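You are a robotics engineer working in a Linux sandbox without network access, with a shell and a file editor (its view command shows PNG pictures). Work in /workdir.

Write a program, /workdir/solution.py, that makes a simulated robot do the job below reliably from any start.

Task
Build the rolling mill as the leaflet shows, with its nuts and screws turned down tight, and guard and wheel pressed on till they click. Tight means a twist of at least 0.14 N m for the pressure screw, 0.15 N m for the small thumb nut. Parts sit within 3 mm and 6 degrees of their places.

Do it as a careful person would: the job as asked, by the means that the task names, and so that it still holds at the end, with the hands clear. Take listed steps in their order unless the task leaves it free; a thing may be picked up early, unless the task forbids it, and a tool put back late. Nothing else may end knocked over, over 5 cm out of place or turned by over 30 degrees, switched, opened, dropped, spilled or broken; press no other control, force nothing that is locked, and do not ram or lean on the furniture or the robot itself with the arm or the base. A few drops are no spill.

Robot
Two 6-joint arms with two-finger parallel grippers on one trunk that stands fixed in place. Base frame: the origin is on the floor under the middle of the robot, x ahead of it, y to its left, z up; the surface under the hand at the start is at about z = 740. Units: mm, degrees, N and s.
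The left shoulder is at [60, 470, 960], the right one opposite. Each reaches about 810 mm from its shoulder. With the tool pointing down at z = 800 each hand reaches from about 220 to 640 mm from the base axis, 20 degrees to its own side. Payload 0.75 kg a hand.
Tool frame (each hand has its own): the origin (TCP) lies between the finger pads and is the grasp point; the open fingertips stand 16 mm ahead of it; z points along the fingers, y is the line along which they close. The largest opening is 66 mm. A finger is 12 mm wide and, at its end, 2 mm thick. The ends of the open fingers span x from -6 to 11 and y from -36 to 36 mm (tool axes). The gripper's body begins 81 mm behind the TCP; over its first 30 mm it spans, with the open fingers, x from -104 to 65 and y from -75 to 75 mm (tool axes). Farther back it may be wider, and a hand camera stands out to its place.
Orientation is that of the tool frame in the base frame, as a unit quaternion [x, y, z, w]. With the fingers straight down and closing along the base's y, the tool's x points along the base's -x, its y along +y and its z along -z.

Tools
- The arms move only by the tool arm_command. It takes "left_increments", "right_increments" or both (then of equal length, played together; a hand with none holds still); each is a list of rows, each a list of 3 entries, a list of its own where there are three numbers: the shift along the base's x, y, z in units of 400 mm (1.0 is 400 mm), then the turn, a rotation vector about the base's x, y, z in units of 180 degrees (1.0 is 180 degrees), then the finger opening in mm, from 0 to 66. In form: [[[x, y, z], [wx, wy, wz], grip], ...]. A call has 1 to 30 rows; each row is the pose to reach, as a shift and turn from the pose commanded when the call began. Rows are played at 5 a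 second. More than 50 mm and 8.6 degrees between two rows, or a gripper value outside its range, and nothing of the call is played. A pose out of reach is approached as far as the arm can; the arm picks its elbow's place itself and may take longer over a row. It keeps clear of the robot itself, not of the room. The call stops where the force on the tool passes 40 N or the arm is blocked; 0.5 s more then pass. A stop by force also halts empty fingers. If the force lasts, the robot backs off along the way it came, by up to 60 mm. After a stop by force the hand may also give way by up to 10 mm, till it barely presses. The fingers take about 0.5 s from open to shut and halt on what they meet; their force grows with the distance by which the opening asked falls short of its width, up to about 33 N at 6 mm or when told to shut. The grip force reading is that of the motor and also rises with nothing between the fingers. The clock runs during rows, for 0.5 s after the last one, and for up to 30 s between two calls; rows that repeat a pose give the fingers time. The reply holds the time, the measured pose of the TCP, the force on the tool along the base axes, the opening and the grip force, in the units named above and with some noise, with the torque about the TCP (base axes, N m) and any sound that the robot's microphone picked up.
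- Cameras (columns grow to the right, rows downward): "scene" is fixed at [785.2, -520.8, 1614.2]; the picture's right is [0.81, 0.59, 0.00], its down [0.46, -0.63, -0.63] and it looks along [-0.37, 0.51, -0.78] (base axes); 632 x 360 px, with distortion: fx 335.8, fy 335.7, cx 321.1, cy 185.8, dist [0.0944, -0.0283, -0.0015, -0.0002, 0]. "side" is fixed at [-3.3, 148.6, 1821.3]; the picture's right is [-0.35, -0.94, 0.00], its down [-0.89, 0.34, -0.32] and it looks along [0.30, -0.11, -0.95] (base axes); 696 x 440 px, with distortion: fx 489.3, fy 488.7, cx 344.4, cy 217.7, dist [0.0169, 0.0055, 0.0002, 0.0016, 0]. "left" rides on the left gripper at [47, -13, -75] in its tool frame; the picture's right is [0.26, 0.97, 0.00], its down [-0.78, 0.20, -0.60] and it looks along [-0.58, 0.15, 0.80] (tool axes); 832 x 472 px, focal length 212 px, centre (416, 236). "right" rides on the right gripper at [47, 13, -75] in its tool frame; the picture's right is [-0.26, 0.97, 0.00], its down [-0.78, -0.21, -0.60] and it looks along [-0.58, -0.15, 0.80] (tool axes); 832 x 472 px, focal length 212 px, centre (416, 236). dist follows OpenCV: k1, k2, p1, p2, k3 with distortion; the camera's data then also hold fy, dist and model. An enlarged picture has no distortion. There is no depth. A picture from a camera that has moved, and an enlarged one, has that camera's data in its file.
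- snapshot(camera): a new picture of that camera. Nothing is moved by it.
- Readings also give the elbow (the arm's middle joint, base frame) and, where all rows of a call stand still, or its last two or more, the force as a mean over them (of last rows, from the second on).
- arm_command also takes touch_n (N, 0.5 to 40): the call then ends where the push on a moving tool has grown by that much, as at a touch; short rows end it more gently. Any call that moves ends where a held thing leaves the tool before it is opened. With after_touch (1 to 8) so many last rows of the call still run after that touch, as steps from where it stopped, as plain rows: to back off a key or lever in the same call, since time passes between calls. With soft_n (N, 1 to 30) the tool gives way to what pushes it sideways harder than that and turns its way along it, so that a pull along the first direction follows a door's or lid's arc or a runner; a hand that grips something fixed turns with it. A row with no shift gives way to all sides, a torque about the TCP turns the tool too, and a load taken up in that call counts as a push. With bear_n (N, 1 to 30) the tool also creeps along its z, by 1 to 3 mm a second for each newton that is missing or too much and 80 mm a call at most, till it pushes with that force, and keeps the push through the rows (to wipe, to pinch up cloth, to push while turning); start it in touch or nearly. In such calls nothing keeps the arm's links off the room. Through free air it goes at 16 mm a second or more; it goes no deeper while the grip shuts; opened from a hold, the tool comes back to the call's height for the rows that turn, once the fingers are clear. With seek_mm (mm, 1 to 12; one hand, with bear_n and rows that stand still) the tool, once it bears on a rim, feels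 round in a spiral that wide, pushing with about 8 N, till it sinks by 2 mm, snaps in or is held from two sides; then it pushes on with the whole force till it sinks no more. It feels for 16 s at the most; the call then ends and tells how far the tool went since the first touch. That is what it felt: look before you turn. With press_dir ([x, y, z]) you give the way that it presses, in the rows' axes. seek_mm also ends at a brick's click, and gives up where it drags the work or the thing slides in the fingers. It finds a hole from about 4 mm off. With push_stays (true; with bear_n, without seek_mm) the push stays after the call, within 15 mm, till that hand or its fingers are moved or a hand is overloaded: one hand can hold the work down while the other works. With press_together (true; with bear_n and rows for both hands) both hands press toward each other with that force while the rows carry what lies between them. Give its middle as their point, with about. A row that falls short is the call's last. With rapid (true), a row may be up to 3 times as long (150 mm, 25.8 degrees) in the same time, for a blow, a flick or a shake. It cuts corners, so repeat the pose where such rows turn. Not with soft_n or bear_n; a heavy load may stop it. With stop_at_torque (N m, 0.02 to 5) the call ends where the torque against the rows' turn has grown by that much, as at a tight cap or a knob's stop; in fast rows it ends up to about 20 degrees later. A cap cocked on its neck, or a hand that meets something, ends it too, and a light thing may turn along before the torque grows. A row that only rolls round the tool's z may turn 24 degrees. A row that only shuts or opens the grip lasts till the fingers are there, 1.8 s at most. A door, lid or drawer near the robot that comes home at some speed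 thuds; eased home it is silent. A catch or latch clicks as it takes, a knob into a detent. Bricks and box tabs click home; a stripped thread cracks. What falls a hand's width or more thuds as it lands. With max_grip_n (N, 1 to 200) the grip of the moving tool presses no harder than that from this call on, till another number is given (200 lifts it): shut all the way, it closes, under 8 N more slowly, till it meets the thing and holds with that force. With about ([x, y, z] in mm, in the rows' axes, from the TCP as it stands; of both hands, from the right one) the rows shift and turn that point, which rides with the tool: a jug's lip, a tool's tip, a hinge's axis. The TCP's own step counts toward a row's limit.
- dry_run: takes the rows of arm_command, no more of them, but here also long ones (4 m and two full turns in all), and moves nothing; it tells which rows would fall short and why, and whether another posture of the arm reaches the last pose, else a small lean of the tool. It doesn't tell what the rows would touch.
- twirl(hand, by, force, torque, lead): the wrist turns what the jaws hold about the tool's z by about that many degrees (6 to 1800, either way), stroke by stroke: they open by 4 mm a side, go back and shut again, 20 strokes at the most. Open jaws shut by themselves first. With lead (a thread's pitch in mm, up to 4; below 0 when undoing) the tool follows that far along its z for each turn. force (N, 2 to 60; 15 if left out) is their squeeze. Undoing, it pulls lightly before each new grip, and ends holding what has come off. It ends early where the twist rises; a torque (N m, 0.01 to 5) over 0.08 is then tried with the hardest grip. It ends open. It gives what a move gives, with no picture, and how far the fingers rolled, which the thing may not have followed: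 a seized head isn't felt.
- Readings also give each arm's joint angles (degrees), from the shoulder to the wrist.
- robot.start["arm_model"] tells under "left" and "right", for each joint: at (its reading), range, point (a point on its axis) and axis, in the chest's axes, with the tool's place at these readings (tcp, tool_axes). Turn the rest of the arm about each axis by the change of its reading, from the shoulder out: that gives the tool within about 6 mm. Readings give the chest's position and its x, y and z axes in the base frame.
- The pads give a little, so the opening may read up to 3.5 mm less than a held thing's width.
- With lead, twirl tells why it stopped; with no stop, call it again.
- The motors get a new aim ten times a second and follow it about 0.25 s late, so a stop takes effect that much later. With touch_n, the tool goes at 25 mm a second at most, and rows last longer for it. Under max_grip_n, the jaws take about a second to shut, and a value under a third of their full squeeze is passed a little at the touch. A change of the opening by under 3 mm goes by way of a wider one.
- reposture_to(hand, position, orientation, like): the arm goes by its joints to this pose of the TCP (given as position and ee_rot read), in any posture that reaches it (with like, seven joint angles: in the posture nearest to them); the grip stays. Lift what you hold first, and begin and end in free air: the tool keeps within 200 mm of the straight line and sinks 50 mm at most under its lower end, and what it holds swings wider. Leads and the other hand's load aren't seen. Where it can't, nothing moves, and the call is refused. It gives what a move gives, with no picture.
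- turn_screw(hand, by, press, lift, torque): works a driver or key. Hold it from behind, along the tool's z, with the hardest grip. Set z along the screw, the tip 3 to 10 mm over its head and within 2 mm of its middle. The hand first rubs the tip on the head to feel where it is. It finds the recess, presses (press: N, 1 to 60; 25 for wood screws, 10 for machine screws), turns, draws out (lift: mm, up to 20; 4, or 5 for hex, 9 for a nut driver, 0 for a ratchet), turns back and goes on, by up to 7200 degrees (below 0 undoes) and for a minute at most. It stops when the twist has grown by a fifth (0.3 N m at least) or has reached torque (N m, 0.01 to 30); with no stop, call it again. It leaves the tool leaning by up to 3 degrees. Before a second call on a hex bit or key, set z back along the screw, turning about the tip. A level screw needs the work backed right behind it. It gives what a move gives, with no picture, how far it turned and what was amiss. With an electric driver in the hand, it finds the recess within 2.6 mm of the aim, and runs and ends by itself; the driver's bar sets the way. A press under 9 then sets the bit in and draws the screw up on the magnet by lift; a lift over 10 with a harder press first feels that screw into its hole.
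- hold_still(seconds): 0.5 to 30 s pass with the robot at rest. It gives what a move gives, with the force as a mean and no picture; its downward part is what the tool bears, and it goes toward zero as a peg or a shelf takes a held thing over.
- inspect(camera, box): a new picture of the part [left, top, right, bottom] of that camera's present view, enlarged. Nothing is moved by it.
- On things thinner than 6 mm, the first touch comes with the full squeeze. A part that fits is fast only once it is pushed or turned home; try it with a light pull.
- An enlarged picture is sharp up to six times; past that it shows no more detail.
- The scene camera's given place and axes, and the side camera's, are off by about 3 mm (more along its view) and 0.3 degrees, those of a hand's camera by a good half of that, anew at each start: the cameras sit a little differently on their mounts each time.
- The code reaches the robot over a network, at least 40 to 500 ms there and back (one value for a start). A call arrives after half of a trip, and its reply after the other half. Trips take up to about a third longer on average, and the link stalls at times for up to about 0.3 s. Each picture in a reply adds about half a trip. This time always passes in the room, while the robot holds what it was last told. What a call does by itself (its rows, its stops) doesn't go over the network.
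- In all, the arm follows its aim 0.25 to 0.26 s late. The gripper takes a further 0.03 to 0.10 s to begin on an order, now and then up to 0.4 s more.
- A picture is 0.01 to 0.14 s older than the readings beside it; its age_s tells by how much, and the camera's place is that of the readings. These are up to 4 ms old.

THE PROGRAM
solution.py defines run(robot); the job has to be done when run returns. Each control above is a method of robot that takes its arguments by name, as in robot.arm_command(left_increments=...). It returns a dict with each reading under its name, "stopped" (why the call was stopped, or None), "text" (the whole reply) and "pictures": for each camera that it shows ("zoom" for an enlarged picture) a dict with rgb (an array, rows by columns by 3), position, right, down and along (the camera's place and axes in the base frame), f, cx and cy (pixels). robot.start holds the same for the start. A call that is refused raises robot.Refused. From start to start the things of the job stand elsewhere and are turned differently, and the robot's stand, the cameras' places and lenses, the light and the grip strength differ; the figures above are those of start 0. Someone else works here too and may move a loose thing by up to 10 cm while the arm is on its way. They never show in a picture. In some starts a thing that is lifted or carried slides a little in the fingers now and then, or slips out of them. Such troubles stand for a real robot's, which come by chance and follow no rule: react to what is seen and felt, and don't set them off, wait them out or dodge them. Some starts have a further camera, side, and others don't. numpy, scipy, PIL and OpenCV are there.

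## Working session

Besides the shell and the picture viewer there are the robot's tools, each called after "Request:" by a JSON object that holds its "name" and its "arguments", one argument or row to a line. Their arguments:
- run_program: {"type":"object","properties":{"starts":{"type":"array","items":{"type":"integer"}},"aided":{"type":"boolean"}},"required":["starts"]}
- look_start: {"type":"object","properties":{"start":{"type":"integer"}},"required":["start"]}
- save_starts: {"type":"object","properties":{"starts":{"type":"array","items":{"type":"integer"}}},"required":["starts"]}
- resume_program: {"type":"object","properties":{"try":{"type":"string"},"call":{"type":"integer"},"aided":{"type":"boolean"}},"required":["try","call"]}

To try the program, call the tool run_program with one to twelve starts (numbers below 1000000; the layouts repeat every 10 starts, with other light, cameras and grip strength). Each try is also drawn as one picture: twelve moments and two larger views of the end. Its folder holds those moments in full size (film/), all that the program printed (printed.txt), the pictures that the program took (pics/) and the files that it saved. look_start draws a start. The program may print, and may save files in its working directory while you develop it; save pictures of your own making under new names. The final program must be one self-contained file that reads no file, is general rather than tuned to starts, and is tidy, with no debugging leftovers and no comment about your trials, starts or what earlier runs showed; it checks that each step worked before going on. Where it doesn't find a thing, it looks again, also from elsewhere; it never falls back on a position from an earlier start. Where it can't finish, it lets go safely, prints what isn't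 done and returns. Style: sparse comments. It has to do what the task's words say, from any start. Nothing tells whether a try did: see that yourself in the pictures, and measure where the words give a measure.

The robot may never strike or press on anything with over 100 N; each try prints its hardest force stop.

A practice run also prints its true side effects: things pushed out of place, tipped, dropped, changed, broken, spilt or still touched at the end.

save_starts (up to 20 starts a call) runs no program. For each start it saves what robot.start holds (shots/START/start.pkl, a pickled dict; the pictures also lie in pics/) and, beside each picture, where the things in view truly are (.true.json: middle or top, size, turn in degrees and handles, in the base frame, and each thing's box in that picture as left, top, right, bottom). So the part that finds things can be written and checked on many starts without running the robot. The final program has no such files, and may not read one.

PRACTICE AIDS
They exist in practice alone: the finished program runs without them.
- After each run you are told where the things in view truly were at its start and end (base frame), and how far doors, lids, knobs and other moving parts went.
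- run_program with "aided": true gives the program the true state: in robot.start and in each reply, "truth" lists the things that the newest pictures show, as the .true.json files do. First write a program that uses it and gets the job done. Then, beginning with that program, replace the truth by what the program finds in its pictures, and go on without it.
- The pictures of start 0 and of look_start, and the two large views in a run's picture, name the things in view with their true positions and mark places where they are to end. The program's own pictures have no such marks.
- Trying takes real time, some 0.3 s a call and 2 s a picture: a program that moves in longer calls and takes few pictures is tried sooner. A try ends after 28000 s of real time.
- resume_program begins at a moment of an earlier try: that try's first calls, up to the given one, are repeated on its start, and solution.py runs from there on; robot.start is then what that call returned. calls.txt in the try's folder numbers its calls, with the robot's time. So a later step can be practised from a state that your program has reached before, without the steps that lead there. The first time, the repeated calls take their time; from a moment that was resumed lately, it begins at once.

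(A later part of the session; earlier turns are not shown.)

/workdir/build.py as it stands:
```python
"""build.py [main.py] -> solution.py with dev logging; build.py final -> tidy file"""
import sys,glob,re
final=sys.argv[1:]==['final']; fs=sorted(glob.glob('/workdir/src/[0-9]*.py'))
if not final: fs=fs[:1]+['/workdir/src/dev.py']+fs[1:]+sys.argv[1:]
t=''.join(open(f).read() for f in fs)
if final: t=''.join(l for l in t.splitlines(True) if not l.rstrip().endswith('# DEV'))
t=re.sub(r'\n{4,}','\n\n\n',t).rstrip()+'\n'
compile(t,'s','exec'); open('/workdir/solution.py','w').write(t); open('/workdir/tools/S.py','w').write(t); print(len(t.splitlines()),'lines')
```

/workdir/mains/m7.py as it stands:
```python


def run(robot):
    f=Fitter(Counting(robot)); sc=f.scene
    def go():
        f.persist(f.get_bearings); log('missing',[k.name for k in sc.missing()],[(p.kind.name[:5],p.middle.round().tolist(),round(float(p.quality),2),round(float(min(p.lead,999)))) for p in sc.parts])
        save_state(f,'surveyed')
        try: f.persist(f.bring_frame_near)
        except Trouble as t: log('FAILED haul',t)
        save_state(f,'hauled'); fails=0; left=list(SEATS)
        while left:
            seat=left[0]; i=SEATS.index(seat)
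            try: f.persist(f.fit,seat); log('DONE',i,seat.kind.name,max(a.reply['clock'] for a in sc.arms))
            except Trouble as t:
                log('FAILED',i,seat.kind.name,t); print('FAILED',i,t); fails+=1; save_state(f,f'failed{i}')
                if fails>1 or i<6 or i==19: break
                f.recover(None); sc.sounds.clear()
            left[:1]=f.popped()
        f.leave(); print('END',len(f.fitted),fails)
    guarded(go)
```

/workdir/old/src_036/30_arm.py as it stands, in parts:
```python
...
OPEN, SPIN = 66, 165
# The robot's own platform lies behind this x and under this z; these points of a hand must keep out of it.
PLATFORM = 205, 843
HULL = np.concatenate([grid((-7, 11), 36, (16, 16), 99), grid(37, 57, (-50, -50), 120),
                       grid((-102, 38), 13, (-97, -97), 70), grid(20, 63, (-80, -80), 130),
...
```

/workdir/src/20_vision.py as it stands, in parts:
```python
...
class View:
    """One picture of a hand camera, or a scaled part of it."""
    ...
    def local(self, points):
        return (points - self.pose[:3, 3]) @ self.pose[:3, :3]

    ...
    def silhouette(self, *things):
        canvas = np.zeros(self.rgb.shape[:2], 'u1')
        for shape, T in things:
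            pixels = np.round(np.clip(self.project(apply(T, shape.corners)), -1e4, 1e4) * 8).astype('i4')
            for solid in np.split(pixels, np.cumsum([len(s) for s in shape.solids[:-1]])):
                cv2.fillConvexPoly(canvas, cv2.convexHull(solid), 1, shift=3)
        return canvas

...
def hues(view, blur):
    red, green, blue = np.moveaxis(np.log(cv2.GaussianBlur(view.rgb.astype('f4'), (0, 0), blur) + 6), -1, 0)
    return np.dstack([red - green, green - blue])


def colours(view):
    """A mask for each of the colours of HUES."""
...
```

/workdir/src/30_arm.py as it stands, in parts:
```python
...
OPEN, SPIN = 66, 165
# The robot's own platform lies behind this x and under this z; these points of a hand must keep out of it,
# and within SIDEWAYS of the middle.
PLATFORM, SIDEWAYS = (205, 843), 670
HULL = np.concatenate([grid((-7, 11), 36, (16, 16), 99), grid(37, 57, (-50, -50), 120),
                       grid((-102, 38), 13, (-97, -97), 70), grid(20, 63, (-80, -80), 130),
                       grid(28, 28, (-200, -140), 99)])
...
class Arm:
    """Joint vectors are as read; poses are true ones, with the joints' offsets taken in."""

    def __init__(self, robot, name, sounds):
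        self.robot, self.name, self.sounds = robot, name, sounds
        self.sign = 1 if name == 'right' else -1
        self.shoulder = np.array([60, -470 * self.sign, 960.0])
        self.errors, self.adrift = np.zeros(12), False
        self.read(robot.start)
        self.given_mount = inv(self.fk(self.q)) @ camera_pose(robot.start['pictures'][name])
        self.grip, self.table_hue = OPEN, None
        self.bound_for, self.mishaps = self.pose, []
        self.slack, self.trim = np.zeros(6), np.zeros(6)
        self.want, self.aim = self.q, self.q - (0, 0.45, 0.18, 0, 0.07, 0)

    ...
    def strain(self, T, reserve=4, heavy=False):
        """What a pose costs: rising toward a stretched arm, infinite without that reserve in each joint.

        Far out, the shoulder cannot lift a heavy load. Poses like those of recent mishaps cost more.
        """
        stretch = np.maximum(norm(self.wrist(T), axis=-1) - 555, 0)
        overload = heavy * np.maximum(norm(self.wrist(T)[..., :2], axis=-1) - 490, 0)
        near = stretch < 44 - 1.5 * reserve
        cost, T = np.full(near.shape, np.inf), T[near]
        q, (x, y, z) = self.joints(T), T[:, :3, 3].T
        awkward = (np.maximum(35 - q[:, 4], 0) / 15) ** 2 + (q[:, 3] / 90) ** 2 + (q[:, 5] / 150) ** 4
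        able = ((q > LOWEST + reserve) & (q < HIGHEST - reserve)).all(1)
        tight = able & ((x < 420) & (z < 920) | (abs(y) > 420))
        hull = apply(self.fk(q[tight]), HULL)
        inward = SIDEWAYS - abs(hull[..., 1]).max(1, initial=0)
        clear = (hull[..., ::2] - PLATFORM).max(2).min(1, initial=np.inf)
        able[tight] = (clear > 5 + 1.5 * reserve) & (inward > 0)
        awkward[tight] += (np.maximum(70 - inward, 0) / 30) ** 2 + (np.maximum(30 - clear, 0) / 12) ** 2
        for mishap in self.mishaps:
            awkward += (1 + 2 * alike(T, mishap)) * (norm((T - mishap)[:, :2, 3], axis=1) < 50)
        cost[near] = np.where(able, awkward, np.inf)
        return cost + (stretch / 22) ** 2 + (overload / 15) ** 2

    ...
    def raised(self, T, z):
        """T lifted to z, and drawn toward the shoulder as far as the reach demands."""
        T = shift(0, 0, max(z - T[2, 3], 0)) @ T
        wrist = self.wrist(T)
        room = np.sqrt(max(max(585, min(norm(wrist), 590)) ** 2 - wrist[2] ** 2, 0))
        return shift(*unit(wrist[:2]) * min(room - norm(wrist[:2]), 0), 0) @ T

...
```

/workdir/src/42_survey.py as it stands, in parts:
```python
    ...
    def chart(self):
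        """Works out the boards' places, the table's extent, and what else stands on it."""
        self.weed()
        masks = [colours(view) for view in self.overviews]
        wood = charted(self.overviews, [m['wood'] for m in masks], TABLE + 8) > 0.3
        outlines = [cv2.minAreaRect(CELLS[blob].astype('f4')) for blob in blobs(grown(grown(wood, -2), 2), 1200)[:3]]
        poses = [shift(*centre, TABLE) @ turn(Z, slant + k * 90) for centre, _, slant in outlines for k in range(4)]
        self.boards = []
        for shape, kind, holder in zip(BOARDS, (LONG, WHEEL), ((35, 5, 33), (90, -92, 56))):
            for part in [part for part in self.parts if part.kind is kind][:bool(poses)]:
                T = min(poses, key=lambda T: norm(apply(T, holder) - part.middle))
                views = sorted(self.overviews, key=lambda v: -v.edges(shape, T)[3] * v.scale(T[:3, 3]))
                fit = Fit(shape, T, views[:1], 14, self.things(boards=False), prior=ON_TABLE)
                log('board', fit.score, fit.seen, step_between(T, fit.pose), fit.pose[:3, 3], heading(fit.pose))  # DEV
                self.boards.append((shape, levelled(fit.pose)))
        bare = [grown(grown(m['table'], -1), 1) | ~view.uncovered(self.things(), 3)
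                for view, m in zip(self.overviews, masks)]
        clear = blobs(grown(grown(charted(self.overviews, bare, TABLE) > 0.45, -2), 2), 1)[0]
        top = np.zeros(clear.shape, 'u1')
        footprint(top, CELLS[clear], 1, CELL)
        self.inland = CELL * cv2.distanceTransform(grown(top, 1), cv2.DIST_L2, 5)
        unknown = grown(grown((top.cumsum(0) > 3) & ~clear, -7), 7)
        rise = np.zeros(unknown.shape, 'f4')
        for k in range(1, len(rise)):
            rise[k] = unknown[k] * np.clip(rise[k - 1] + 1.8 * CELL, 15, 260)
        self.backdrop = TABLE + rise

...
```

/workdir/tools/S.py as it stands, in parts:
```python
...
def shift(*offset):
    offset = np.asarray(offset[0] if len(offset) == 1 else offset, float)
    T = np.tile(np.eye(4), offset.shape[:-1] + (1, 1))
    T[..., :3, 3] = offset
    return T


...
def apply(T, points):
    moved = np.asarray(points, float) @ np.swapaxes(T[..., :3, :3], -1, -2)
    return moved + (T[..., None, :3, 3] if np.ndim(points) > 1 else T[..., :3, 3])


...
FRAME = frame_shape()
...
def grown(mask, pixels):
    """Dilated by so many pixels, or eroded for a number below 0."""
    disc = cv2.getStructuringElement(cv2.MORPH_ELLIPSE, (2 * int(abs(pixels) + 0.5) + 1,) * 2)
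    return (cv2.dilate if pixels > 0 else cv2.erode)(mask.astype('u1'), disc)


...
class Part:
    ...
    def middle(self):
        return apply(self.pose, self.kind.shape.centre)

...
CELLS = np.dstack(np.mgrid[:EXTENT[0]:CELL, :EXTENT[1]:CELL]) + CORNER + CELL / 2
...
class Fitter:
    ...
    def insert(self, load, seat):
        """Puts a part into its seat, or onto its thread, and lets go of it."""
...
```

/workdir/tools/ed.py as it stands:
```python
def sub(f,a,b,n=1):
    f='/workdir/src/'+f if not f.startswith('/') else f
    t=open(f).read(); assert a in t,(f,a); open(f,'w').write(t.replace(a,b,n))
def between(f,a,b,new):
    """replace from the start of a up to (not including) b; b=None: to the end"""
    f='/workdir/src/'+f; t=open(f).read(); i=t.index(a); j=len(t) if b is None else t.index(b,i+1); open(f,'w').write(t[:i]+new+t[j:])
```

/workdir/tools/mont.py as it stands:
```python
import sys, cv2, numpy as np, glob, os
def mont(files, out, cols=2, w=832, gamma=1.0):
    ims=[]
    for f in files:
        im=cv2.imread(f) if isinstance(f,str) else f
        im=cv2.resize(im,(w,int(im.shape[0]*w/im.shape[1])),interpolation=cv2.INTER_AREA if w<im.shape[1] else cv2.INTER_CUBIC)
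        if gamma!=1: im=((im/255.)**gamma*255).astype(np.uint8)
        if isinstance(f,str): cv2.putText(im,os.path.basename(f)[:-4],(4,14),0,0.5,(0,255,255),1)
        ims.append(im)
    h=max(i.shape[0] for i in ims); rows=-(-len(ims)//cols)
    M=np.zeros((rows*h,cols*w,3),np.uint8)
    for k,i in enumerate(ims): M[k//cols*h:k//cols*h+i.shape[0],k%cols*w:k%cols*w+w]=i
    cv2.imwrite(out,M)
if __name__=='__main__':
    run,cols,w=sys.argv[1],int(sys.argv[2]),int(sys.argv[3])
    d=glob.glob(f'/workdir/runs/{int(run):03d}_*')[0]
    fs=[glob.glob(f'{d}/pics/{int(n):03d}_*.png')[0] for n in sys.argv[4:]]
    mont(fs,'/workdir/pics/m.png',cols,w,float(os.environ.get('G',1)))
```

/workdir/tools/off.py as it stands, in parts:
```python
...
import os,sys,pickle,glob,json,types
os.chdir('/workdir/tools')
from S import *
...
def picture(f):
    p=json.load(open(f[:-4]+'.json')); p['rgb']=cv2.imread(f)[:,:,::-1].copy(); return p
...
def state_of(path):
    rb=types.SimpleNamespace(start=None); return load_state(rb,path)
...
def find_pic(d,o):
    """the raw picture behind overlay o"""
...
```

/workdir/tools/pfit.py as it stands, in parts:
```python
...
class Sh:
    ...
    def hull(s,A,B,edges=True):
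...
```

```bash
cd /workdir && cat > /tmp/e.py <<'EOF'
import sys; sys.path.insert(0,'/workdir/tools')
from ed import *
sub('30_arm.py','''# The robot's own platform lies behind this x and under this z; these points of a hand must keep out of it,
# and within SIDEWAYS of the middle.
PLATFORM, SIDEWAYS = (205, 843), 670
''','''# The robot's own platform lies behind this x and under this z; these points of a hand must keep out of it.
PLATFORM = 205, 843
''')
sub('30_arm.py','''offsets taken in."""

    def __init__''','''offsets taken in."""

    # How far out to its side the hand may go: a wall may stand just past the table's end.
    sideways = 620

    def __init__''')
sub('30_arm.py',"inward = SIDEWAYS - abs(hull[..., 1]).max(1, initial=0)","inward = self.sideways - abs(hull[..., 1]).max(1, initial=0)")
sub('30_arm.py','''        """T lifted to z, and drawn toward the shoulder as far as the reach demands."""
        T = shift(0, 0, max(z - T[2, 3], 0)) @ T
''','''        """T lifted to z, and drawn in as far as the reach and the room to the side demand."""
        outside = max(abs(apply(T, HULL)[:, 1]).max() - self.sideways - 5, 0)
        T = shift(0, self.sign * outside, max(z - T[2, 3], 0)) @ T
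''')
sub('42_survey.py','''        unknown = grown(grown((top''','''        for arm in self.arms:
            arm.sideways = np.clip((-arm.sign * CELLS[top > 0, 1]).max() - 10, 600, 720)
        unknown = grown(grown((top''')
EOF
python3 /tmp/e.py; sed -n 812,845p runs/043_start67/log.txt | cut -c1-220; grep -n " 10[4-9][0-9]\.[0-9] s" runs/043_start67/calls.txt | grep -v arm_command | tr '\n' ';'; ls runs/043_start67/pics | sed -n 1,5p; cat tools/ov.py
```

```text
 [o131]
 rec False [('yoke', 0.23), ('yoke', 0.2), ('yoke', 0.18), ('pressu', 0.09), ('pressu', 0.08)] [0.69 0.97 0.66 1. ]
 spot grey [ 243.56 -181.74 750. ] None
 rec False [] 0
 spot grey [646.43 -89.14 750. ] None
 rec True [('yoke', 0.4), ('yoke', 0.33), ('yoke', 0.26), ('yoke', 0.21), ('pressu', 0.15)] [0.69 0.92 0.39 0.85]
 spot dark [ 243.53 -181.59 750. ] None
 rec False [] 0
 spot copper [ 523.41 -114.94 750. ] None
lost yoke [ 438.49 -163.45 759.45]
TROUBLE the yoke is not where it was
 rec False [('feed t', 0.23), ('feed t', 0.22), ('feed t', 0.09), ('pressu', 0.12), ('yoke', 0.08)] [0.54 0.89 0.56 0.96]
 spot grey [710.98 -53.8 750. ] None
 rec False [('yoke', 0.11), ('yoke', 0.11), ('yoke', 0.07), ('short ', 0.06), ('feed t', 0.04)] [0.27 0.97 0.58 0.92]
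 spot grey [ 236.44 -188.19 750. ] None
 rec False [('yoke', 0.68), ('yoke', 0.22), ('yoke', 0.22), ('feed t', 0.15), ('feed t', 0.15)] [0.75 0.82 0. 1. ]
 righted yoke 14.46 0.00
 spot grey [ 439.98 -163.3 750. ] ('yoke', np.float64(0.6757144366770295), array([ 439.03, -164.2 , 757.36]))
 rec False [('pressu', 0.06), ('pressu', 0.05), ('pressu', 0.03)] [0.16 0.93 0.6 1. ]
 spot grey [ 236.88 -402.92 750. ] None
 rec False [('pressu', 0.1), ('pressu', 0.08), ('pressu', 0.07)] [0.34 0.9 0.32 0.37]
 spot dark [ 236.38 -142.36 750. ] None
 rec False [] 0
 spot dark [743.37 -44.26 750. ] None
 rec False [] 0
 spot dark [748.44 -8.56 750. ] None
 rec False [] 0
 spot dark [ 236.64 -392.91 750. ] None
route yoke 19.41 right [ 318. -110.75 794.6 ] 1069.80
lost yoke [ 439.27 -164.64 756.65]
TROUBLE the yoke is not where it was
 rec False [('feed t', 0.23), ('feed t', 0.23), ('feed t', 0.1), ('pressu', 0.12), ('short ', 0.07)] [0.53 0.88 0.55 1. ]
 spot grey [710.51 -54.42 750. ] None
 rec False [('yoke', 0.11), ('yoke', 0.11), ('yoke', 0.07), ('short ', 0.06), ('feed t', 0.05)] [0.27 0.97 0.58 0.9 ]
716:716 1040.6 s snapshot;717:717 1040.8 s inspect;718:718 1041.3 s inspect;721:721 1051.5 s inspect;722:722 1051.9 s inspect;723:723 1052.3 s snapshot;724:724 1052.6 s inspect;725:725 1053.3 s inspect;726:726 1053.5 s inspect;727:727 1055.0 s inspect;730:730 1064.8 s inspect;733:733 1070.0 s snapshot;734:734 1070.3 s inspect;735:735 1071.7 s inspect;736:736 1072.8 s inspect;737:737 1074.0 s inspect;738:738 1074.4 s inspect;739:739 1074.8 s inspect;740:740 1075.1 s inspect;741:741 1075.3 s inspect;743:743 1080.2 s inspect;746:746 1085.4 s snapshot;747:747 1085.7 s inspect;748:748 1087.0 s inspect;749:749 1088.0 s inspect;751:751 1095.1 s inspect;752:752 1095.5 s inspect;753:753 1095.9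 s snapshot;000_left.json
000_left.png
000_right.json
000_right.png
000_scene.json
"""ov.py RUN[:START] cols width n n n -> pics/m.png (overlays)"""
import sys,glob,cv2,numpy as np
r=sys.argv[1].split(':'); d=glob.glob(f'/workdir/runs/{int(r[0]):03d}_start{r[1] if r[1:] else "*"}')[0]; cols,w=int(sys.argv[2]),int(sys.argv[3])
ims=[]
for n in sys.argv[4:]:
    f=glob.glob(f'{d}/pics/{int(n[1:]):03d}_*.png')[0] if n[0]=='p' else sorted(glob.glob(f'{d}/film/*'))[int(n[1:])] if n[0]=='f' else f'{d}/o{int(n):03d}.jpg'
    im=cv2.imread(f); im=cv2.resize(im,(w,w*472//832),interpolation=cv2.INTER_AREA); cv2.putText(im,n,(4,16),0,.55,(0,255,255),1); ims.append(im)
while len(ims)%cols: ims.append(0*ims[0])
cv2.imwrite('/workdir/pics/m.png',np.vstack([np.hstack(ims[i:i+cols]) for i in range(0,len(ims),cols)]))
```

```bash
cd /workdir && n=$(awk '$1<=730 && ($4=="inspect"||$4=="snapshot")' runs/043_start67/calls.txt | wc -l); echo $n; ls runs/043_start67/pics | grep -c png; grep -n "def find_pic" -A14 tools/off.py; ls runs/043_start67/pics | grep png | sed -n '330,345p' | tr '\n' ' '
```

```text
257
379
49:def find_pic(d,o):
50-    """the raw picture behind overlay o"""
51-    import re
52-    lines=open(d+'/log.txt').read(); n=len(re.findall(r'\[o\d+\]',lines)); fs=sorted(glob.glob(d+'/pics/*.png'),key=lambda f:int(os.path.basename(f).split('_')[0]))
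53-    ref=cv2.imread(f'{d}/o{o:03d}.jpg',0)[::8,::8].astype('f4'); k=int(len(fs)*o/n); best=(-1,None)
54-    for f in sorted(fs,key=lambda f:abs(fs.index(f)-k)):
55-        im=cv2.imread(f,0)[::8,::8].astype('f4')
56-        if im.shape==ref.shape: best=max(best,(np.corrcoef(im.ravel(),ref.ravel())[0,1],f))
57-        if best[0]>.97: break
58-    return best[1]
798_zoom.png 801_right.png 802_zoom.png 803_zoom.png 805_zoom.png 807_zoom.png 808_zoom.png 809_right.png 812_zoom.png 813_zoom.png 814_right.png 815_zoom.png 816_zoom.png 817_zoom.png 828_zoom.png 836_zoom.png 
```

```bash
cd /workdir && python3 tools/ov.py 43:67 3 426 p721 p723 p730 p733 p743 p751
```

```text
Traceback (most recent call last):
  File "/workdir/tools/ov.py", line 6, in <module>
    f=glob.glob(f'{d}/pics/{int(n[1:]):03d}_*.png')[0] if n[0]=='p' else sorted(glob.glob(f'{d}/film/*'))[int(n[1:])] if n[0]=='f' else f'{d}/o{int(n):03d}.jpg'
      ~~~~~~~~~~~~~~~~~~~~~~~~~~~~~~~~~~~~~~~~~~~~~^^^
IndexError: list index out of range
```

View /workdir/pics/m.png

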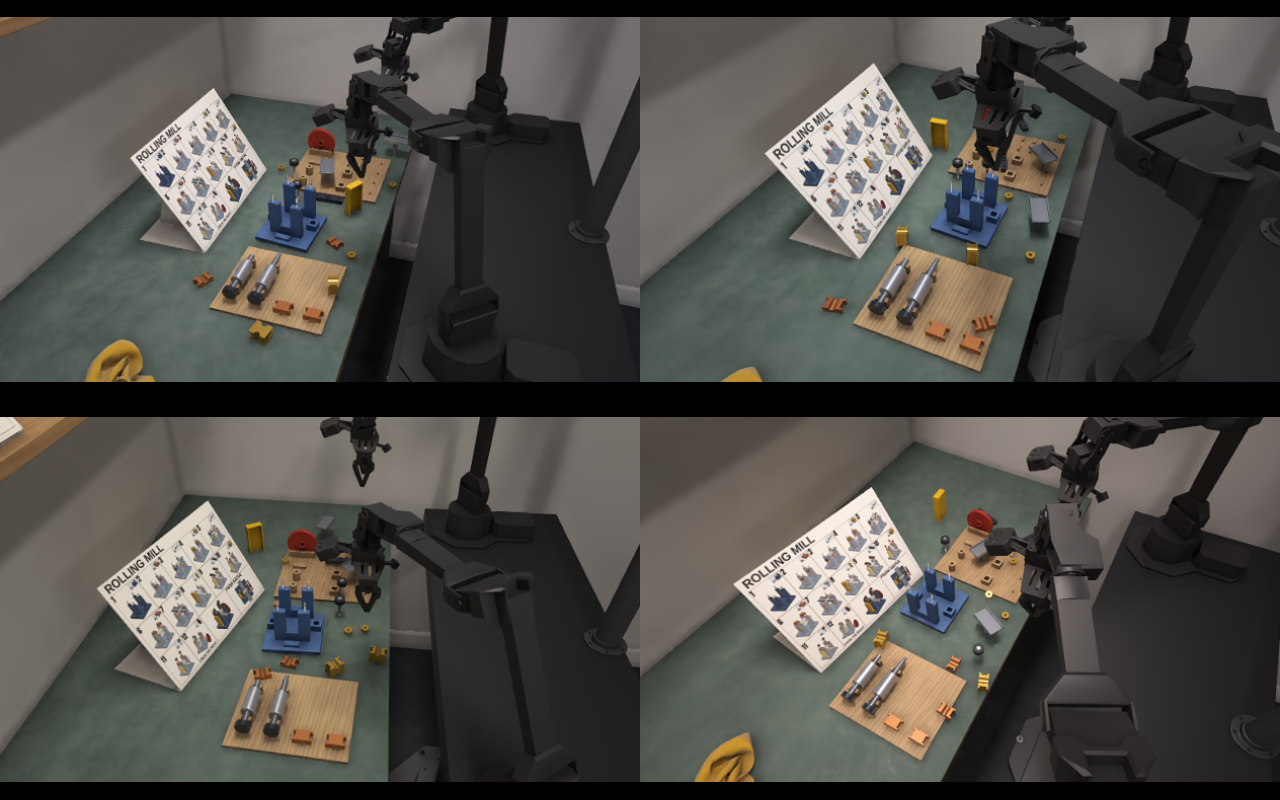

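```bash
cd /workdir && ls runs/043_start67/pics | grep png | sort -n | awk -F_ '$1>715 && $1<760' | tr '\n' ' '; python3 tools/ov.py 43:67 3 426 $(ls runs/043_start67/pics | grep png | sort -n | awk -F_ '$1>719 && $1<756 {print "p"$1}' | sed -n '1p;3p;8p;9p;18p;23p')
```

```text
716_zoom.png 722_zoom.png 727_zoom.png 737_zoom.png 740_zoom.png 741_right.png 742_zoom.png 743_zoom.png 744_zoom.png 745_zoom.png 746_zoom.png 757_zoom.png 758_right.png 759_zoom.png 
```

View /workdir/pics/m.png

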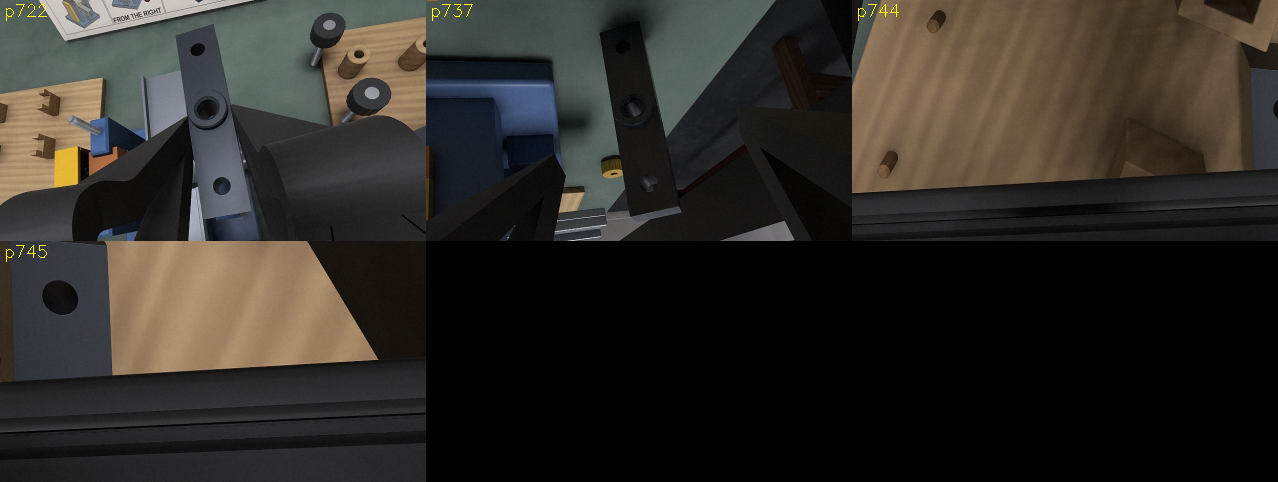

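```bash
cd /workdir/tools && python3 - <<'EOF'
from off import *
d='/workdir/runs/043_start67'
a,b=find_pic(d,130),find_pic(d,132); print(a,b)
fs=sorted(glob.glob(d+'/pics/*.png'),key=lambda f:int(os.path.basename(f).split('_')[0]))
print([os.path.basename(f)[:-4] for f in fs[fs.index(a):fs.index(b)+1]])
EOF
```

```text
/workdir/runs/043_start67/pics/776_zoom.png /workdir/runs/043_start67/pics/807_zoom.png
['776_zoom', '777_zoom', '778_right', '779_zoom', '780_zoom', '781_zoom', '782_zoom', '785_zoom', '788_right', '789_zoom', '790_zoom', '791_zoom', '792_zoom', '793_zoom', '794_zoom', '795_zoom', '796_zoom', '798_zoom', '801_right', '802_zoom', '803_zoom', '805_zoom', '807_zoom']
```

```bash
cd /workdir && python3 tools/ov.py 43:67 3 426 p776 p778 p785 p788 p798 p807
```

```text
(no output)
```

View /workdir/pics/m.png

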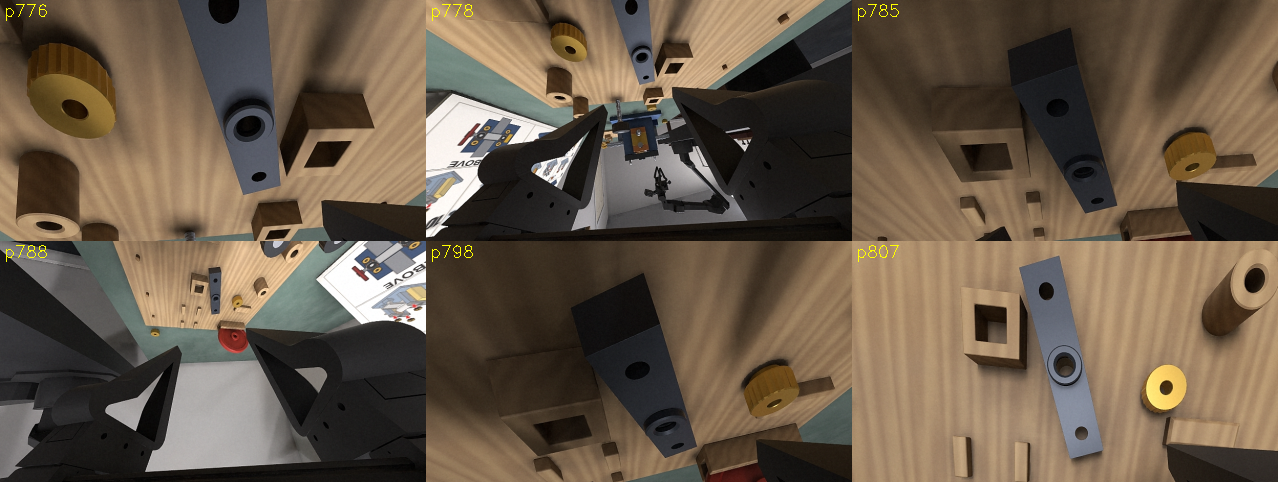

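```bash
cd /workdir && cat src/25_finding.py; sed -n 1,110p src/20_vision.py; sed -n 1,48p tools/off.py
```

```text
# ---------------------------------------------------------------- telling parts apart

class Part:
    """pose is in the base frame while the part lies loose; seat, on the frame, once it is fitted.

    lead is the evidence that it lies this way round rather than as its lookalike.
    """

    def __init__(self, kind, pose, quality, view, lead=0.0):
        self.kind, self.pose, self.quality, self.lead = kind, pose, quality, lead
        self.seat, self.examined, self.way_out = None, False, 40 * Z
        ray = self.middle - view.pose[:3, 3]
        self.spread = (0.014 * norm(ray)) ** 2 * np.eye(3) + 0.04 ** 2 * np.outer(ray, ray)
        self.view = view  # DEV

    @property
    def thing(self):
        return self.kind.shape, self.pose

    @property
    def middle(self):
        return apply(self.pose, self.kind.shape.centre)

    def correct(self, offset, spread):
        gain = self.spread @ np.linalg.inv(self.spread + spread)
        self.pose, self.spread = shift(gain @ offset) @ self.pose, self.spread - gain @ self.spread

    def ground(self):
        """Draws the estimate along its line of sight to about the table's height."""
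        if self.kind not in (LONG, SHORT):
            lowest = apply(self.pose, self.kind.shape.corners)[:, 2].min()
            self.correct(Z * (TABLE + 6 - lowest), np.diag([1e6, 1e6, 36]))

    def belief(self, pose):
        """What speaks for that pose being the right way round, or against it."""
        if self.kind not in LOOKALIKES:
            return 0.0
        axis = LOOKALIKES[self.kind][1]
        along = self.pose[:3, axis] @ pose[:3, axis]
        return min(self.lead, 60) * np.sign(along) * (abs(along) > 0.7)

    def same_as(self, other):
        gap = other.middle - self.middle
        spread = self.spread + other.spread + (self.kind.shape.radius / 8) ** 2 * np.eye(3)
        return self.kind.colour == other.kind.colour and gap @ np.linalg.solve(spread, gap) < 11


def righted(kind, fit, view, others, belief=0.0):
    """The fit or that of its lookalike, whichever has more to show for itself, and by how much."""
    if kind not in LOOKALIKES:
        return fit, np.inf
    rival = Fit(kind.shape, fit.pose @ LOOKALIKES[kind][0], [view], 2, others)
    lead = fit.evidence - rival.evidence + belief
    log('   righted', kind.name, fit.evidence - rival.evidence, belief)  # DEV
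    return fit if lead >= 0 else rival, abs(lead)


def likeness(kind, fit, view, mask, others, in_sight=0.85):
    """0 to 1: the edges match, the colour fills the outline, and it stops there."""
    if not fit.score or apply(fit.pose, kind.shape.corners)[:, 2].min() < TABLE - 14:
        return 0.0
    scale = view.scale(apply(fit.pose, kind.shape.centre))
    body = view.silhouette((kind.shape, fit.pose))
    free = view.uncovered(others)
    inside = (body > 0) & free
    around = (grown(body, 3.5 * scale) > grown(body, scale)) & free
    if not inside.any() or not around.any():
        return 0.0
    fit.info = (fit.score, mask[inside].mean(), mask[around].mean(), fit.seen)  # DEV
    return fit.score * np.sqrt(mask[inside].mean()) * (1 - mask[around].mean()) * min(fit.seen / in_sight, 1)


def presence(kind, fit, views, others):
    """Like likeness, for a part among other things: the edges match, and what shows of it has its colour."""
    points, shades = apply(fit.pose, kind.shape.body), []
    for view in views:
        columns, rows = np.round(view.project(points[view.sees(points, others)])).astype(int).T
        shades += list(view.shade(kind.colour)[rows, columns])
    fit.info = (fit.score, np.mean(shades or 0), len(shades) / len(points) / len(views))  # DEV
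    return fit.score * np.sqrt(np.mean(shades or 0)) * min(4 * len(shades) / len(points) / len(views), 1)


def hunt(kind, views, others, place):
    """The presence and best fit of a part, in any attitude, where several views of a place agree on its colour."""
    shape, cells = kind.shape, place + np.moveaxis(np.mgrid[-130:131:4, -130:131:4, 2:180:4], 0, -1)
    points, votes, chance = cells.reshape(-1, 3), 0, np.random.default_rng(0)
    like = [k.shape for k in KINDS if k.colour == kind.colour or {k.colour, kind.colour} == {'brass', 'copper'}]
    kin = [thing for thing in others if thing[0] in like]
    for view in views:
        chart = np.where(view.shade(kind.colour), 1, np.where(view.uncovered(others), -1, -0.3))
        pixels = view.project(points).reshape(len(cells), -1, 2).astype('f4')
        votes += cv2.remap((chart * view.uncovered(kin, 1)).astype('f4'), pixels, None, cv2.INTER_LINEAR).ravel()
    for other, T in others:
        near = (votes > 0) & (norm(points - apply(T, other.centre), axis=1) < other.radius)
        for at in np.array_split(np.flatnonzero(near), 9):
            votes[at[other.distance(apply(inv(T), points[at])) < -1]] = -1
    votes = votes.reshape(cells.shape[:3]) / len(views)

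    def support(poses):
        at = (apply(poses, shape.body) - cells[0, 0, 0]) / 4
        return ndimage.map_coordinates(votes, np.moveaxis(at, -1, 0), order=1, cval=-0.5).mean(-1)

    def scattered(poses, count, degrees, mm):
        moves = shift(chance.normal(0, mm, (count, len(poses), 3)))
        moves[..., :3, :3] = Rotation.from_rotvec(chance.normal(0, degrees, (count * len(poses), 3)), degrees=True) \
            .as_matrix().reshape(count, -1, 3, 3)
        return poses @ about(shape.centre, moves)

    heaps = ndimage.gaussian_filter(np.maximum(votes, 0) ** 2, 2)
    peaks = np.flatnonzero(heaps == ndimage.maximum_filter(heaps, 7))
    seeds = points[peaks[np.argsort(-heaps.ravel()[peaks])[:3]]]
    poses = scattered(shift(seeds - shape.centre), 900, 200, shape.radius / 6).reshape(-1, 4, 4)
    poses = poses[np.argsort(-support(poses))[:60]]
    for spread in np.geomspace(1, 0.15, 8):
        tries = np.r_[[poses], scattered(poses, 24, 15 * spread, 5 * spread)]
        poses = tries[support(tries).argmax(0), np.arange(len(poses))]
    fits = []
    for T in poses[np.argsort(-support(poses))]:
        if len(fits) < 10 and not any(kind.same_pose(T, start) for start, _ in fits):
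            fits.append((T, Fit(shape, T, views, 4, others)))
    log('  hunt', kind.name, seeds.tolist(), [(round(float(support(T)), 2), round(float(presence(kind, f, views, others)), 2)) for T, f in fits])  # DEV
    return max(((presence(kind, fit, views, others), fit) for _, fit in fits), key=first)


def blob_area(view, blob):
    return blob.sum() / view.scale(view.ground(np.argwhere(blob).mean(0)[::-1], TABLE + 15)) ** 2


def part_sized(view, blob, masks):
    if not 90 < blob_area(view, blob) < 14000 or not grown(blob, -1).any():
        return False
    return (masks['table'] | masks['wood'])[grown(blob, 4) > grown(blob, 1)].mean() > 0.25


def recognise(view, mask, blob, kinds, others):
    """The kind, fit and likeness that account best for a blob: lying flat or, failing that, leaning."""
    kinds = [kind for kind in kinds if blob_area(view, blob) > 0.25 * kind.shape.radius ** 2]
    found = []
    for leaning in (False, True):
        for kind in kinds:
            for fit in search(kind.shape, view, mask, blob, kind.attitudes(leaning), others, 3, TABLE + 5):
                share = view.silhouette((kind.shape, fit.pose))[blob].mean()
                found.append((likeness(kind, fit, view, mask, others), share ** 0.3, kind, fit))
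        quality, _, kind, fit = max(found, key=lambda f: f[0] * f[1], default=(0, 0, None, None))
        if not 0.25 < quality < 0.58:
            break
    log('  rec', leaning, [(f[2].name[:6], round(float(f[0]), 2)) for f in sorted(found, key=lambda f: -f[0] * f[1])[:5]], np.array(getattr(fit, 'info', 0)))  # DEV
    return (kind, fit, quality) if quality > 0.4 else None


def roller_kind(view, pose):
    """The two rollers differ only by the long one's end; None where that is out of sight."""
    points = apply(pose, grid((66, 84), 1, 1, 2))
    if view.sees(points).mean() < 0.6:
        return None
    columns, rows = np.round(view.project(points[view.sees(points)])).astype(int).T
    return LONG if colours(view)['grey'][rows, columns].mean() > 0.5 else SHORT


def carried_over(mask, view, zoom):
    """A mask of a whole view, as it lies in an enlarged part of it."""
    factor = zoom.f / view.f
    warp = np.c_[factor * np.eye(2), zoom.centre - factor * view.centre]
    return cv2.warpAffine(mask.astype('u1'), warp, zoom.rgb.shape[1::-1]) > 0

# ---------------------------------------------------------------- pictures

class View:
    """One picture of a hand camera, or a scaled part of it."""

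    def __init__(self, picture, arm):
        self.rgb, self.f = picture['rgb'], picture['f']
        self.centre = np.array([picture['cx'], picture['cy']]) - 0.5
        self.arm, self.fingers = arm, finger_shape(round(arm.gap))
        self.joints = arm.ik(camera_pose(picture) @ inv(arm.given_mount))
        self.tool, self.pose = arm.true_poses(self.joints)
        self.levels, self.masks = {}, {}

    def local(self, points):
        return (points - self.pose[:3, 3]) @ self.pose[:3, :3]

    def project(self, points):
        local = self.local(points)
        return self.centre + self.f * local[..., :2] / np.maximum(local[..., 2:], 5)

    def scale(self, point):
        """Pixels per mm at that point."""
        return self.f / max(self.local(point)[2], 5)

    def ground(self, pixels, z):
        flat = (np.asarray(pixels, float) - self.centre) / self.f
        rays = flat @ self.pose[:3, :2].T + self.pose[:3, 2]
        return self.pose[:3, 3] + rays * (z - self.pose[2, 3]) / np.minimum(rays[..., 2:], -1e-3)

    def within(self, pixels, border=3):
        return ((pixels > border) & (pixels < np.array(self.rgb.shape[1::-1]) - border - 1)).all(-1)

    def sees(self, points, others=()):
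        seen = self.within(self.project(points)) & (self.local(points)[:, 2] > 25)
        eye = self.pose[:3, 3]
        rays = unit(points - eye)
        for shape, T in [(self.fingers, self.tool), *others]:
            middle = apply(T, shape.centre) - eye
            near = seen & (norm(np.cross(rays, middle), axis=-1) < shape.radius)
            if near.any():
                seen[near] = ~shape.hides(apply(inv(T), points[near]), apply(inv(T), eye))
        return seen

    def edges(self, shape, T, others=()):
        """Visible edge points, their pixels and normals, and the share of edges not hidden."""
        points, along = shape.outline(apply(inv(T), self.pose[:3, 3]))
        points, along = apply(T, points), along @ T[:3, :3].T
        seen = self.sees(points, others)
        points, along = points[seen], along[seen]
        pixels = self.project(points)
        normals = unit(self.project(points + 0.1 * along) - pixels)[:, ::-1] * (1, -1)
        return points, pixels, normals, seen.mean() if len(seen) else 0.0

    def silhouette(self, *things):
        canvas = np.zeros(self.rgb.shape[:2], 'u1')
        for shape, T in things:
            pixels = np.round(np.clip(self.project(apply(T, shape.corners)), -1e4, 1e4) * 8).astype('i4')
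            for solid in np.split(pixels, np.cumsum([len(s) for s in shape.solids[:-1]])):
                cv2.fillConvexPoly(canvas, cv2.convexHull(solid), 1, shift=3)
        return canvas

    def uncovered(self, things=(), margin=0):
        """Where neither the fingers nor those things are in the picture."""
        return grown(self.silhouette((self.fingers, self.tool), *things), margin) == 0

    def shade(self, colour):
        """Where the picture has that colour, taking copper and brass for one."""
        masks = self.masks = self.masks or colours(self)
        return masks['copper'] | masks['brass'] if colour in ('copper', 'brass') else masks[colour]

    def aimed(self, point, scale, size):
        """A small view from the same place straight at the point, and a warp of pictures into it."""
        view = copy.copy(self)
        local = self.local(point)
        view.pose, view.f = self.pose @ swing(Z, local), scale * norm(local)
        view.centre, view.rgb = np.full(2, size // 2), np.zeros((size, size, 3), 'u1')
        rays = np.dstack([*(np.mgrid[:size, :size][::-1] - size // 2), np.full((size, size), view.f)])
        source = self.project(apply(view.pose, rays)).astype('f4')
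        blur = 0.3 + 0.4 * self.scale(point) / scale
        return view, lambda image: cv2.remap(cv2.GaussianBlur(image.astype('f4'), (0, 0), blur),
                                             source, None, cv2.INTER_LINEAR)

    def level(self, k):
        """The picture halved k times, and the contrast that its grain alone gives."""
        if k not in self.levels:
            if k:
                image = cv2.pyrDown(self.level(k - 1)[0])
            else:
                image = cv2.GaussianBlur(16 * np.sqrt(self.rgb.astype('f4') + 5), (0, 0), 0.8)
            grain = np.median(norm(image[::3, 2::3] - image[::3, :-2:3], axis=2))
            self.levels[k] = image, 1.5 * grain + 3
        return self.levels[k]

    def steps(self, pixels, normals, reach):
        """Offsets and weights of the strongest contrasts within reach along each normal."""
        k = int(np.clip(np.ceil(np.log2(reach / 10)), 0, 4))
        image, grain = self.level(k)
        count = max(3, int(np.ceil(reach / 2 ** k)))
        line = pixels[:, None] / 2 ** k + np.arange(-count - 2, count + 3)[:, None] * normals[:, None]
        profile = 0
        for aside in (-1.5, 0, 1.5):
            grid = (line + aside * (normals[:, None, ::-1] * (1, -1))).astype('f4')
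            profile = profile + cv2.remap(image, grid, None, cv2.INTER_LINEAR,
                                          borderMode=cv2.BORDER_REPLICATE) / 3
        contrast = norm(profile[:, 2:] - profile[:, :-2], axis=2)
        a, b, c = contrast[:, :-2], contrast[:, 1:-1], contrast[:, 2:]
        peaks = np.where((b > a) & (b >= c), b, 0)
        best = np.argsort(-peaks, 1)[:, :3]
        a, b, c, peaks = (np.take_along_axis(v, best, 1) for v in (a, b, c, peaks))
"""offline access to a run's pictures with its calibration"""
import os,sys,pickle,glob,json,types
os.chdir('/workdir/tools')
from S import *
import S
from mont import mont
S.log=lambda *a:None
def rundirs(run): return sorted(glob.glob(f'/workdir/runs/{int(run):03d}_start*'),key=lambda d:int(d.split('start')[-1]))
def picture(f):
    p=json.load(open(f[:-4]+'.json')); p['rgb']=cv2.imread(f)[:,:,::-1].copy(); return p
def arms_of(d):
    c=pickle.load(open(d+'/cal.pkl','rb')); rb=types.SimpleNamespace(start=pickle.load(open('/workdir/shots/0/start.pkl','rb')))
    sc=Scene(rb)
    for a,e,m in zip(sc.arms,c['errors'],c['mount']): a.errors=e; a.given_mount=m; a.gap=66
    sc.frames=[c['frame']]
    if '/015_' in d:
        sc.sightings=[(s[0],0,*s[2:]) for s in c['sight']]; sc.adjust(); sc.adjust()
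    return sc,c
def overlay(view,things,gamma=.8,others=(),k=1):
    im=((view.rgb[:,:,::-1]/255.)**gamma*255).astype('u1').copy(); im=cv2.resize(im,None,fx=k,fy=k,interpolation=cv2.INTER_CUBIC)
    for sh,T in things:
        for x,y in (view.edges(sh,T,[o for o in others if o[1] is not T])[1]+.5)*k-.5: cv2.circle(im,(int(x*16),int(y*16)),13,(0,255,0),-1,cv2.LINE_AA,4)
    return im
def truth(n):
    o={}
    for f in glob.glob(f'/workdir/shots/{n%10}/pics/*.true.json'):
        j=json.load(open(f)); j=j['things'] if isinstance(j,dict) and 'things' in j else j
        for t in j: o[(t['name'],tuple(t['centre']))]=t
    return list(o.values())
def view_of(run,n,arm):
    return View(picture(glob.glob(f'{rundirs(run)[0]}/pics/{n:03d}_*.png')[0]),arm)
def tri(*obs):
    A=np.zeros((3,3)); b=np.zeros(3)
    for v,uv in obs:
        d=unit(v.ground(uv,0)-v.pose[:3,3]); M=np.eye(3)-np.outer(d,d); A+=M; b+=M@v.pose[:3,3]
    return np.linalg.solve(A,b)
def scene_of(n):
    sc,c=arms_of(rundirs(15)[n]); s=pickle.load(open(f'/workdir/tools/scene{n}.pkl','rb'))
    v=types.SimpleNamespace(pose=shift(400,0,1050))
    sc.parts=[Part(KINDS[k],T,q,v) for k,T,q in s['parts']]; sc.boards=[(BOARDS[k],T) for k,T in s['boards']]; sc.backdrop,sc.inland=s['backdrop'],s['inland']; sc.missing(); return sc
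def state_of(path):
    rb=types.SimpleNamespace(start=None); return load_state(rb,path)
def surveyed(n): return state_of(f'/workdir/runs/020_start{20+n}/surveyed.pkl')
def tmap(sc,but=(),marks=()):
    h=sc.terrain(but).maps[0]-TABLE; im=cv2.applyColorMap((np.clip(h/260,0,1)**.5*255).astype('u1'),cv2.COLORMAP_TURBO)
    im[(sc.inland.repeat(4,0).repeat(4,1)<=0)]//=2
    for p in marks: cv2.circle(im,(int(p[1]-CORNER[1]),int(p[0]-CORNER[0])),2,(255,255,255),-1)
    return im[::-1,::-1][100:,100:1500]
```

```bash
cd /workdir && grep -n "^def hues" -A38 src/20_vision.py; cd tools; python3 - <<'EOF'
from off import *
d='/workdir/runs/043_start67'; sc=state_of(d+'/hauled.pkl').scene; arm=sc.arms[1]; arm.gap=66
print('table',arm.table_hue)
ims=[]
for n,pts in ((785,[(420,260),(370,110),(470,390)]),(798,[(400,300),(350,160),(470,390)]),(776,[(430,120)]),(807,[(400,160)])):
    v=View(picture(glob.glob(f'{d}/pics/{n}_*.png')[0]),arm); h=hues(v,1.5)
    for x,y in pts: print(n,v.rgb[y-3:y+3,x-3:x+3].mean((0,1)).round(),h[y-3:y+3,x-3:x+3].mean((0,1)).round(2))
    m=colours(v); ims.append(np.hstack([v.rgb[:,:,::-1],np.dstack([m['grey'],m['table'],m['dark']]).astype('u1')*255])[::2,::2])
cv2.imwrite('/workdir/pics/m.png',np.vstack(ims[:2]))
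EOF
```

```text
245:def hues(view, blur):
246-    red, green, blue = np.moveaxis(np.log(cv2.GaussianBlur(view.rgb.astype('f4'), (0, 0), blur) + 6), -1, 0)
247-    return np.dstack([red - green, green - blue])
248-
249-
250-def colours(view):
251-    """A mask for each of the colours of HUES."""
252-    cells = (hues(view, 0.7 + view.f / 1500) - view.arm.table_hue) * 80 + 128.5
253-    labels = HUE_TABLE[tuple(np.moveaxis(np.clip(cells, 0, 255).astype(int), -1, 0))]
254-    masks = {name: (labels == k).astype('u1') for k, name in enumerate(HUES)}
255-    light = cv2.GaussianBlur(view.rgb[..., 1], (0, 0), 1)
256-    usual = np.median(np.append(light[labels < 2], 100))
257-    masks['dark'] = masks['grey'] & (light < 0.85 * usual)
258-    return masks
259-
260-
261-def grown(mask, pixels):
262-    """Dilated by so many pixels, or eroded for a number below 0."""
263-    disc = cv2.getStructuringElement(cv2.MORPH_ELLIPSE, (2 * int(abs(pixels) + 0.5) + 1,) * 2)
264-    return (cv2.dilate if pixels > 0 else cv2.erode)(mask.astype('u1'), disc)
table [-0.12  0.05]
785 [27. 29. 31.] [-0.05 -0.06]
785 [19. 18. 19.] [ 0.03 -0.03]
785 [32. 32. 36.] [-0.01 -0.08]
798 [36. 38. 42.] [-0.04 -0.09]
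798 [16. 15. 15.] [ 0.06 -0.01]
798 [51. 53. 58.] [-0.03 -0.07]
776 [69. 73. 82.] [-0.04 -0.12]
807 [102. 107. 119.] [-0.04 -0.1 ]
```

View /workdir/pics/m.png

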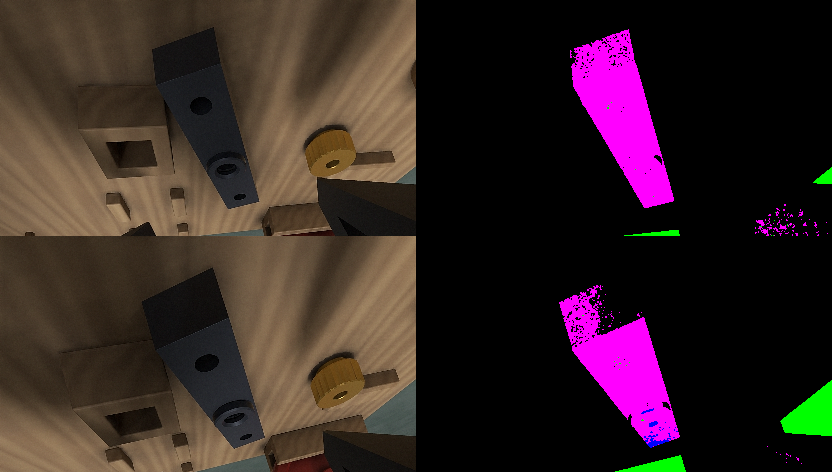

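```bash
cd /workdir/tools && cat > /tmp/t.py <<'EOF'
import sys; sys.path.insert(0,'/workdir/tools')
from off import *
import time
d='/workdir/runs/043_start67'; sc=state_of(d+'/hauled.pkl').scene; arm=sc.arms[1]; arm.gap=66
for n in (785,798,776,807,788):
    v=View(picture(glob.glob(f'{d}/pics/{n}_*.png')[0]),arm); t=time.time()
    print(n,'frame covers',v.silhouette((FRAME,sc.frame)).mean().round(3),'fingers',v.silhouette((v.fingers,v.tool)).mean().round(3),round(time.time()-t,4))
EOF
python3 /tmp/t.py; cat > /tmp/e.py <<'EOF'
import sys; sys.path.insert(0,'/workdir/tools')
from ed import *
between('20_vision.py','''        for shape, T in things:
            pixels = np.round''','''        return canvas''','''        for shape, T in things:
            for solid in np.split(self.local(apply(T, shape.corners)), np.cumsum([len(s) for s in shape.solids[:-1]])):
                ahead, behind = solid[solid[:, 2] > 5], solid[solid[:, 2] <= 5, None]
                if len(ahead) and len(behind):
                    cuts = ahead + (behind - ahead) * (ahead[:, 2:] - 5) / (ahead - behind)[..., 2:]
                    ahead = np.r_[ahead, cuts.reshape(-1, 3)]
                if len(ahead):
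                    pixels = np.clip(self.centre + self.f * ahead[:, :2] / ahead[:, 2:], -1e4, 1e4)
                    cv2.fillConvexPoly(canvas, cv2.convexHull(np.round(pixels * 8).astype('i4')), 1, shift=3)
''')
EOF
python3 /tmp/e.py; cd /workdir; python3 build.py mains/m7.py && python3 tools/lint.py; python3 /tmp/t.py
```

```text
785 frame covers 0.0 fingers 0.079 0.001
798 frame covers 1.0 fingers 0.053 0.0008
776 frame covers 0.0 fingers 0.055 0.0007
807 frame covers 0.0 fingers 0.055 0.0009
788 frame covers 0.0 fingers 0.401 0.0007
2727 lines
attribute? holds items 2673
785 frame covers 0.0 fingers 0.079 0.0009
798 frame covers 0.0 fingers 0.053 0.0008
776 frame covers 0.0 fingers 0.055 0.0012
807 frame covers 0.0 fingers 0.055 0.0012
788 frame covers 0.0 fingers 0.401 0.0014
```

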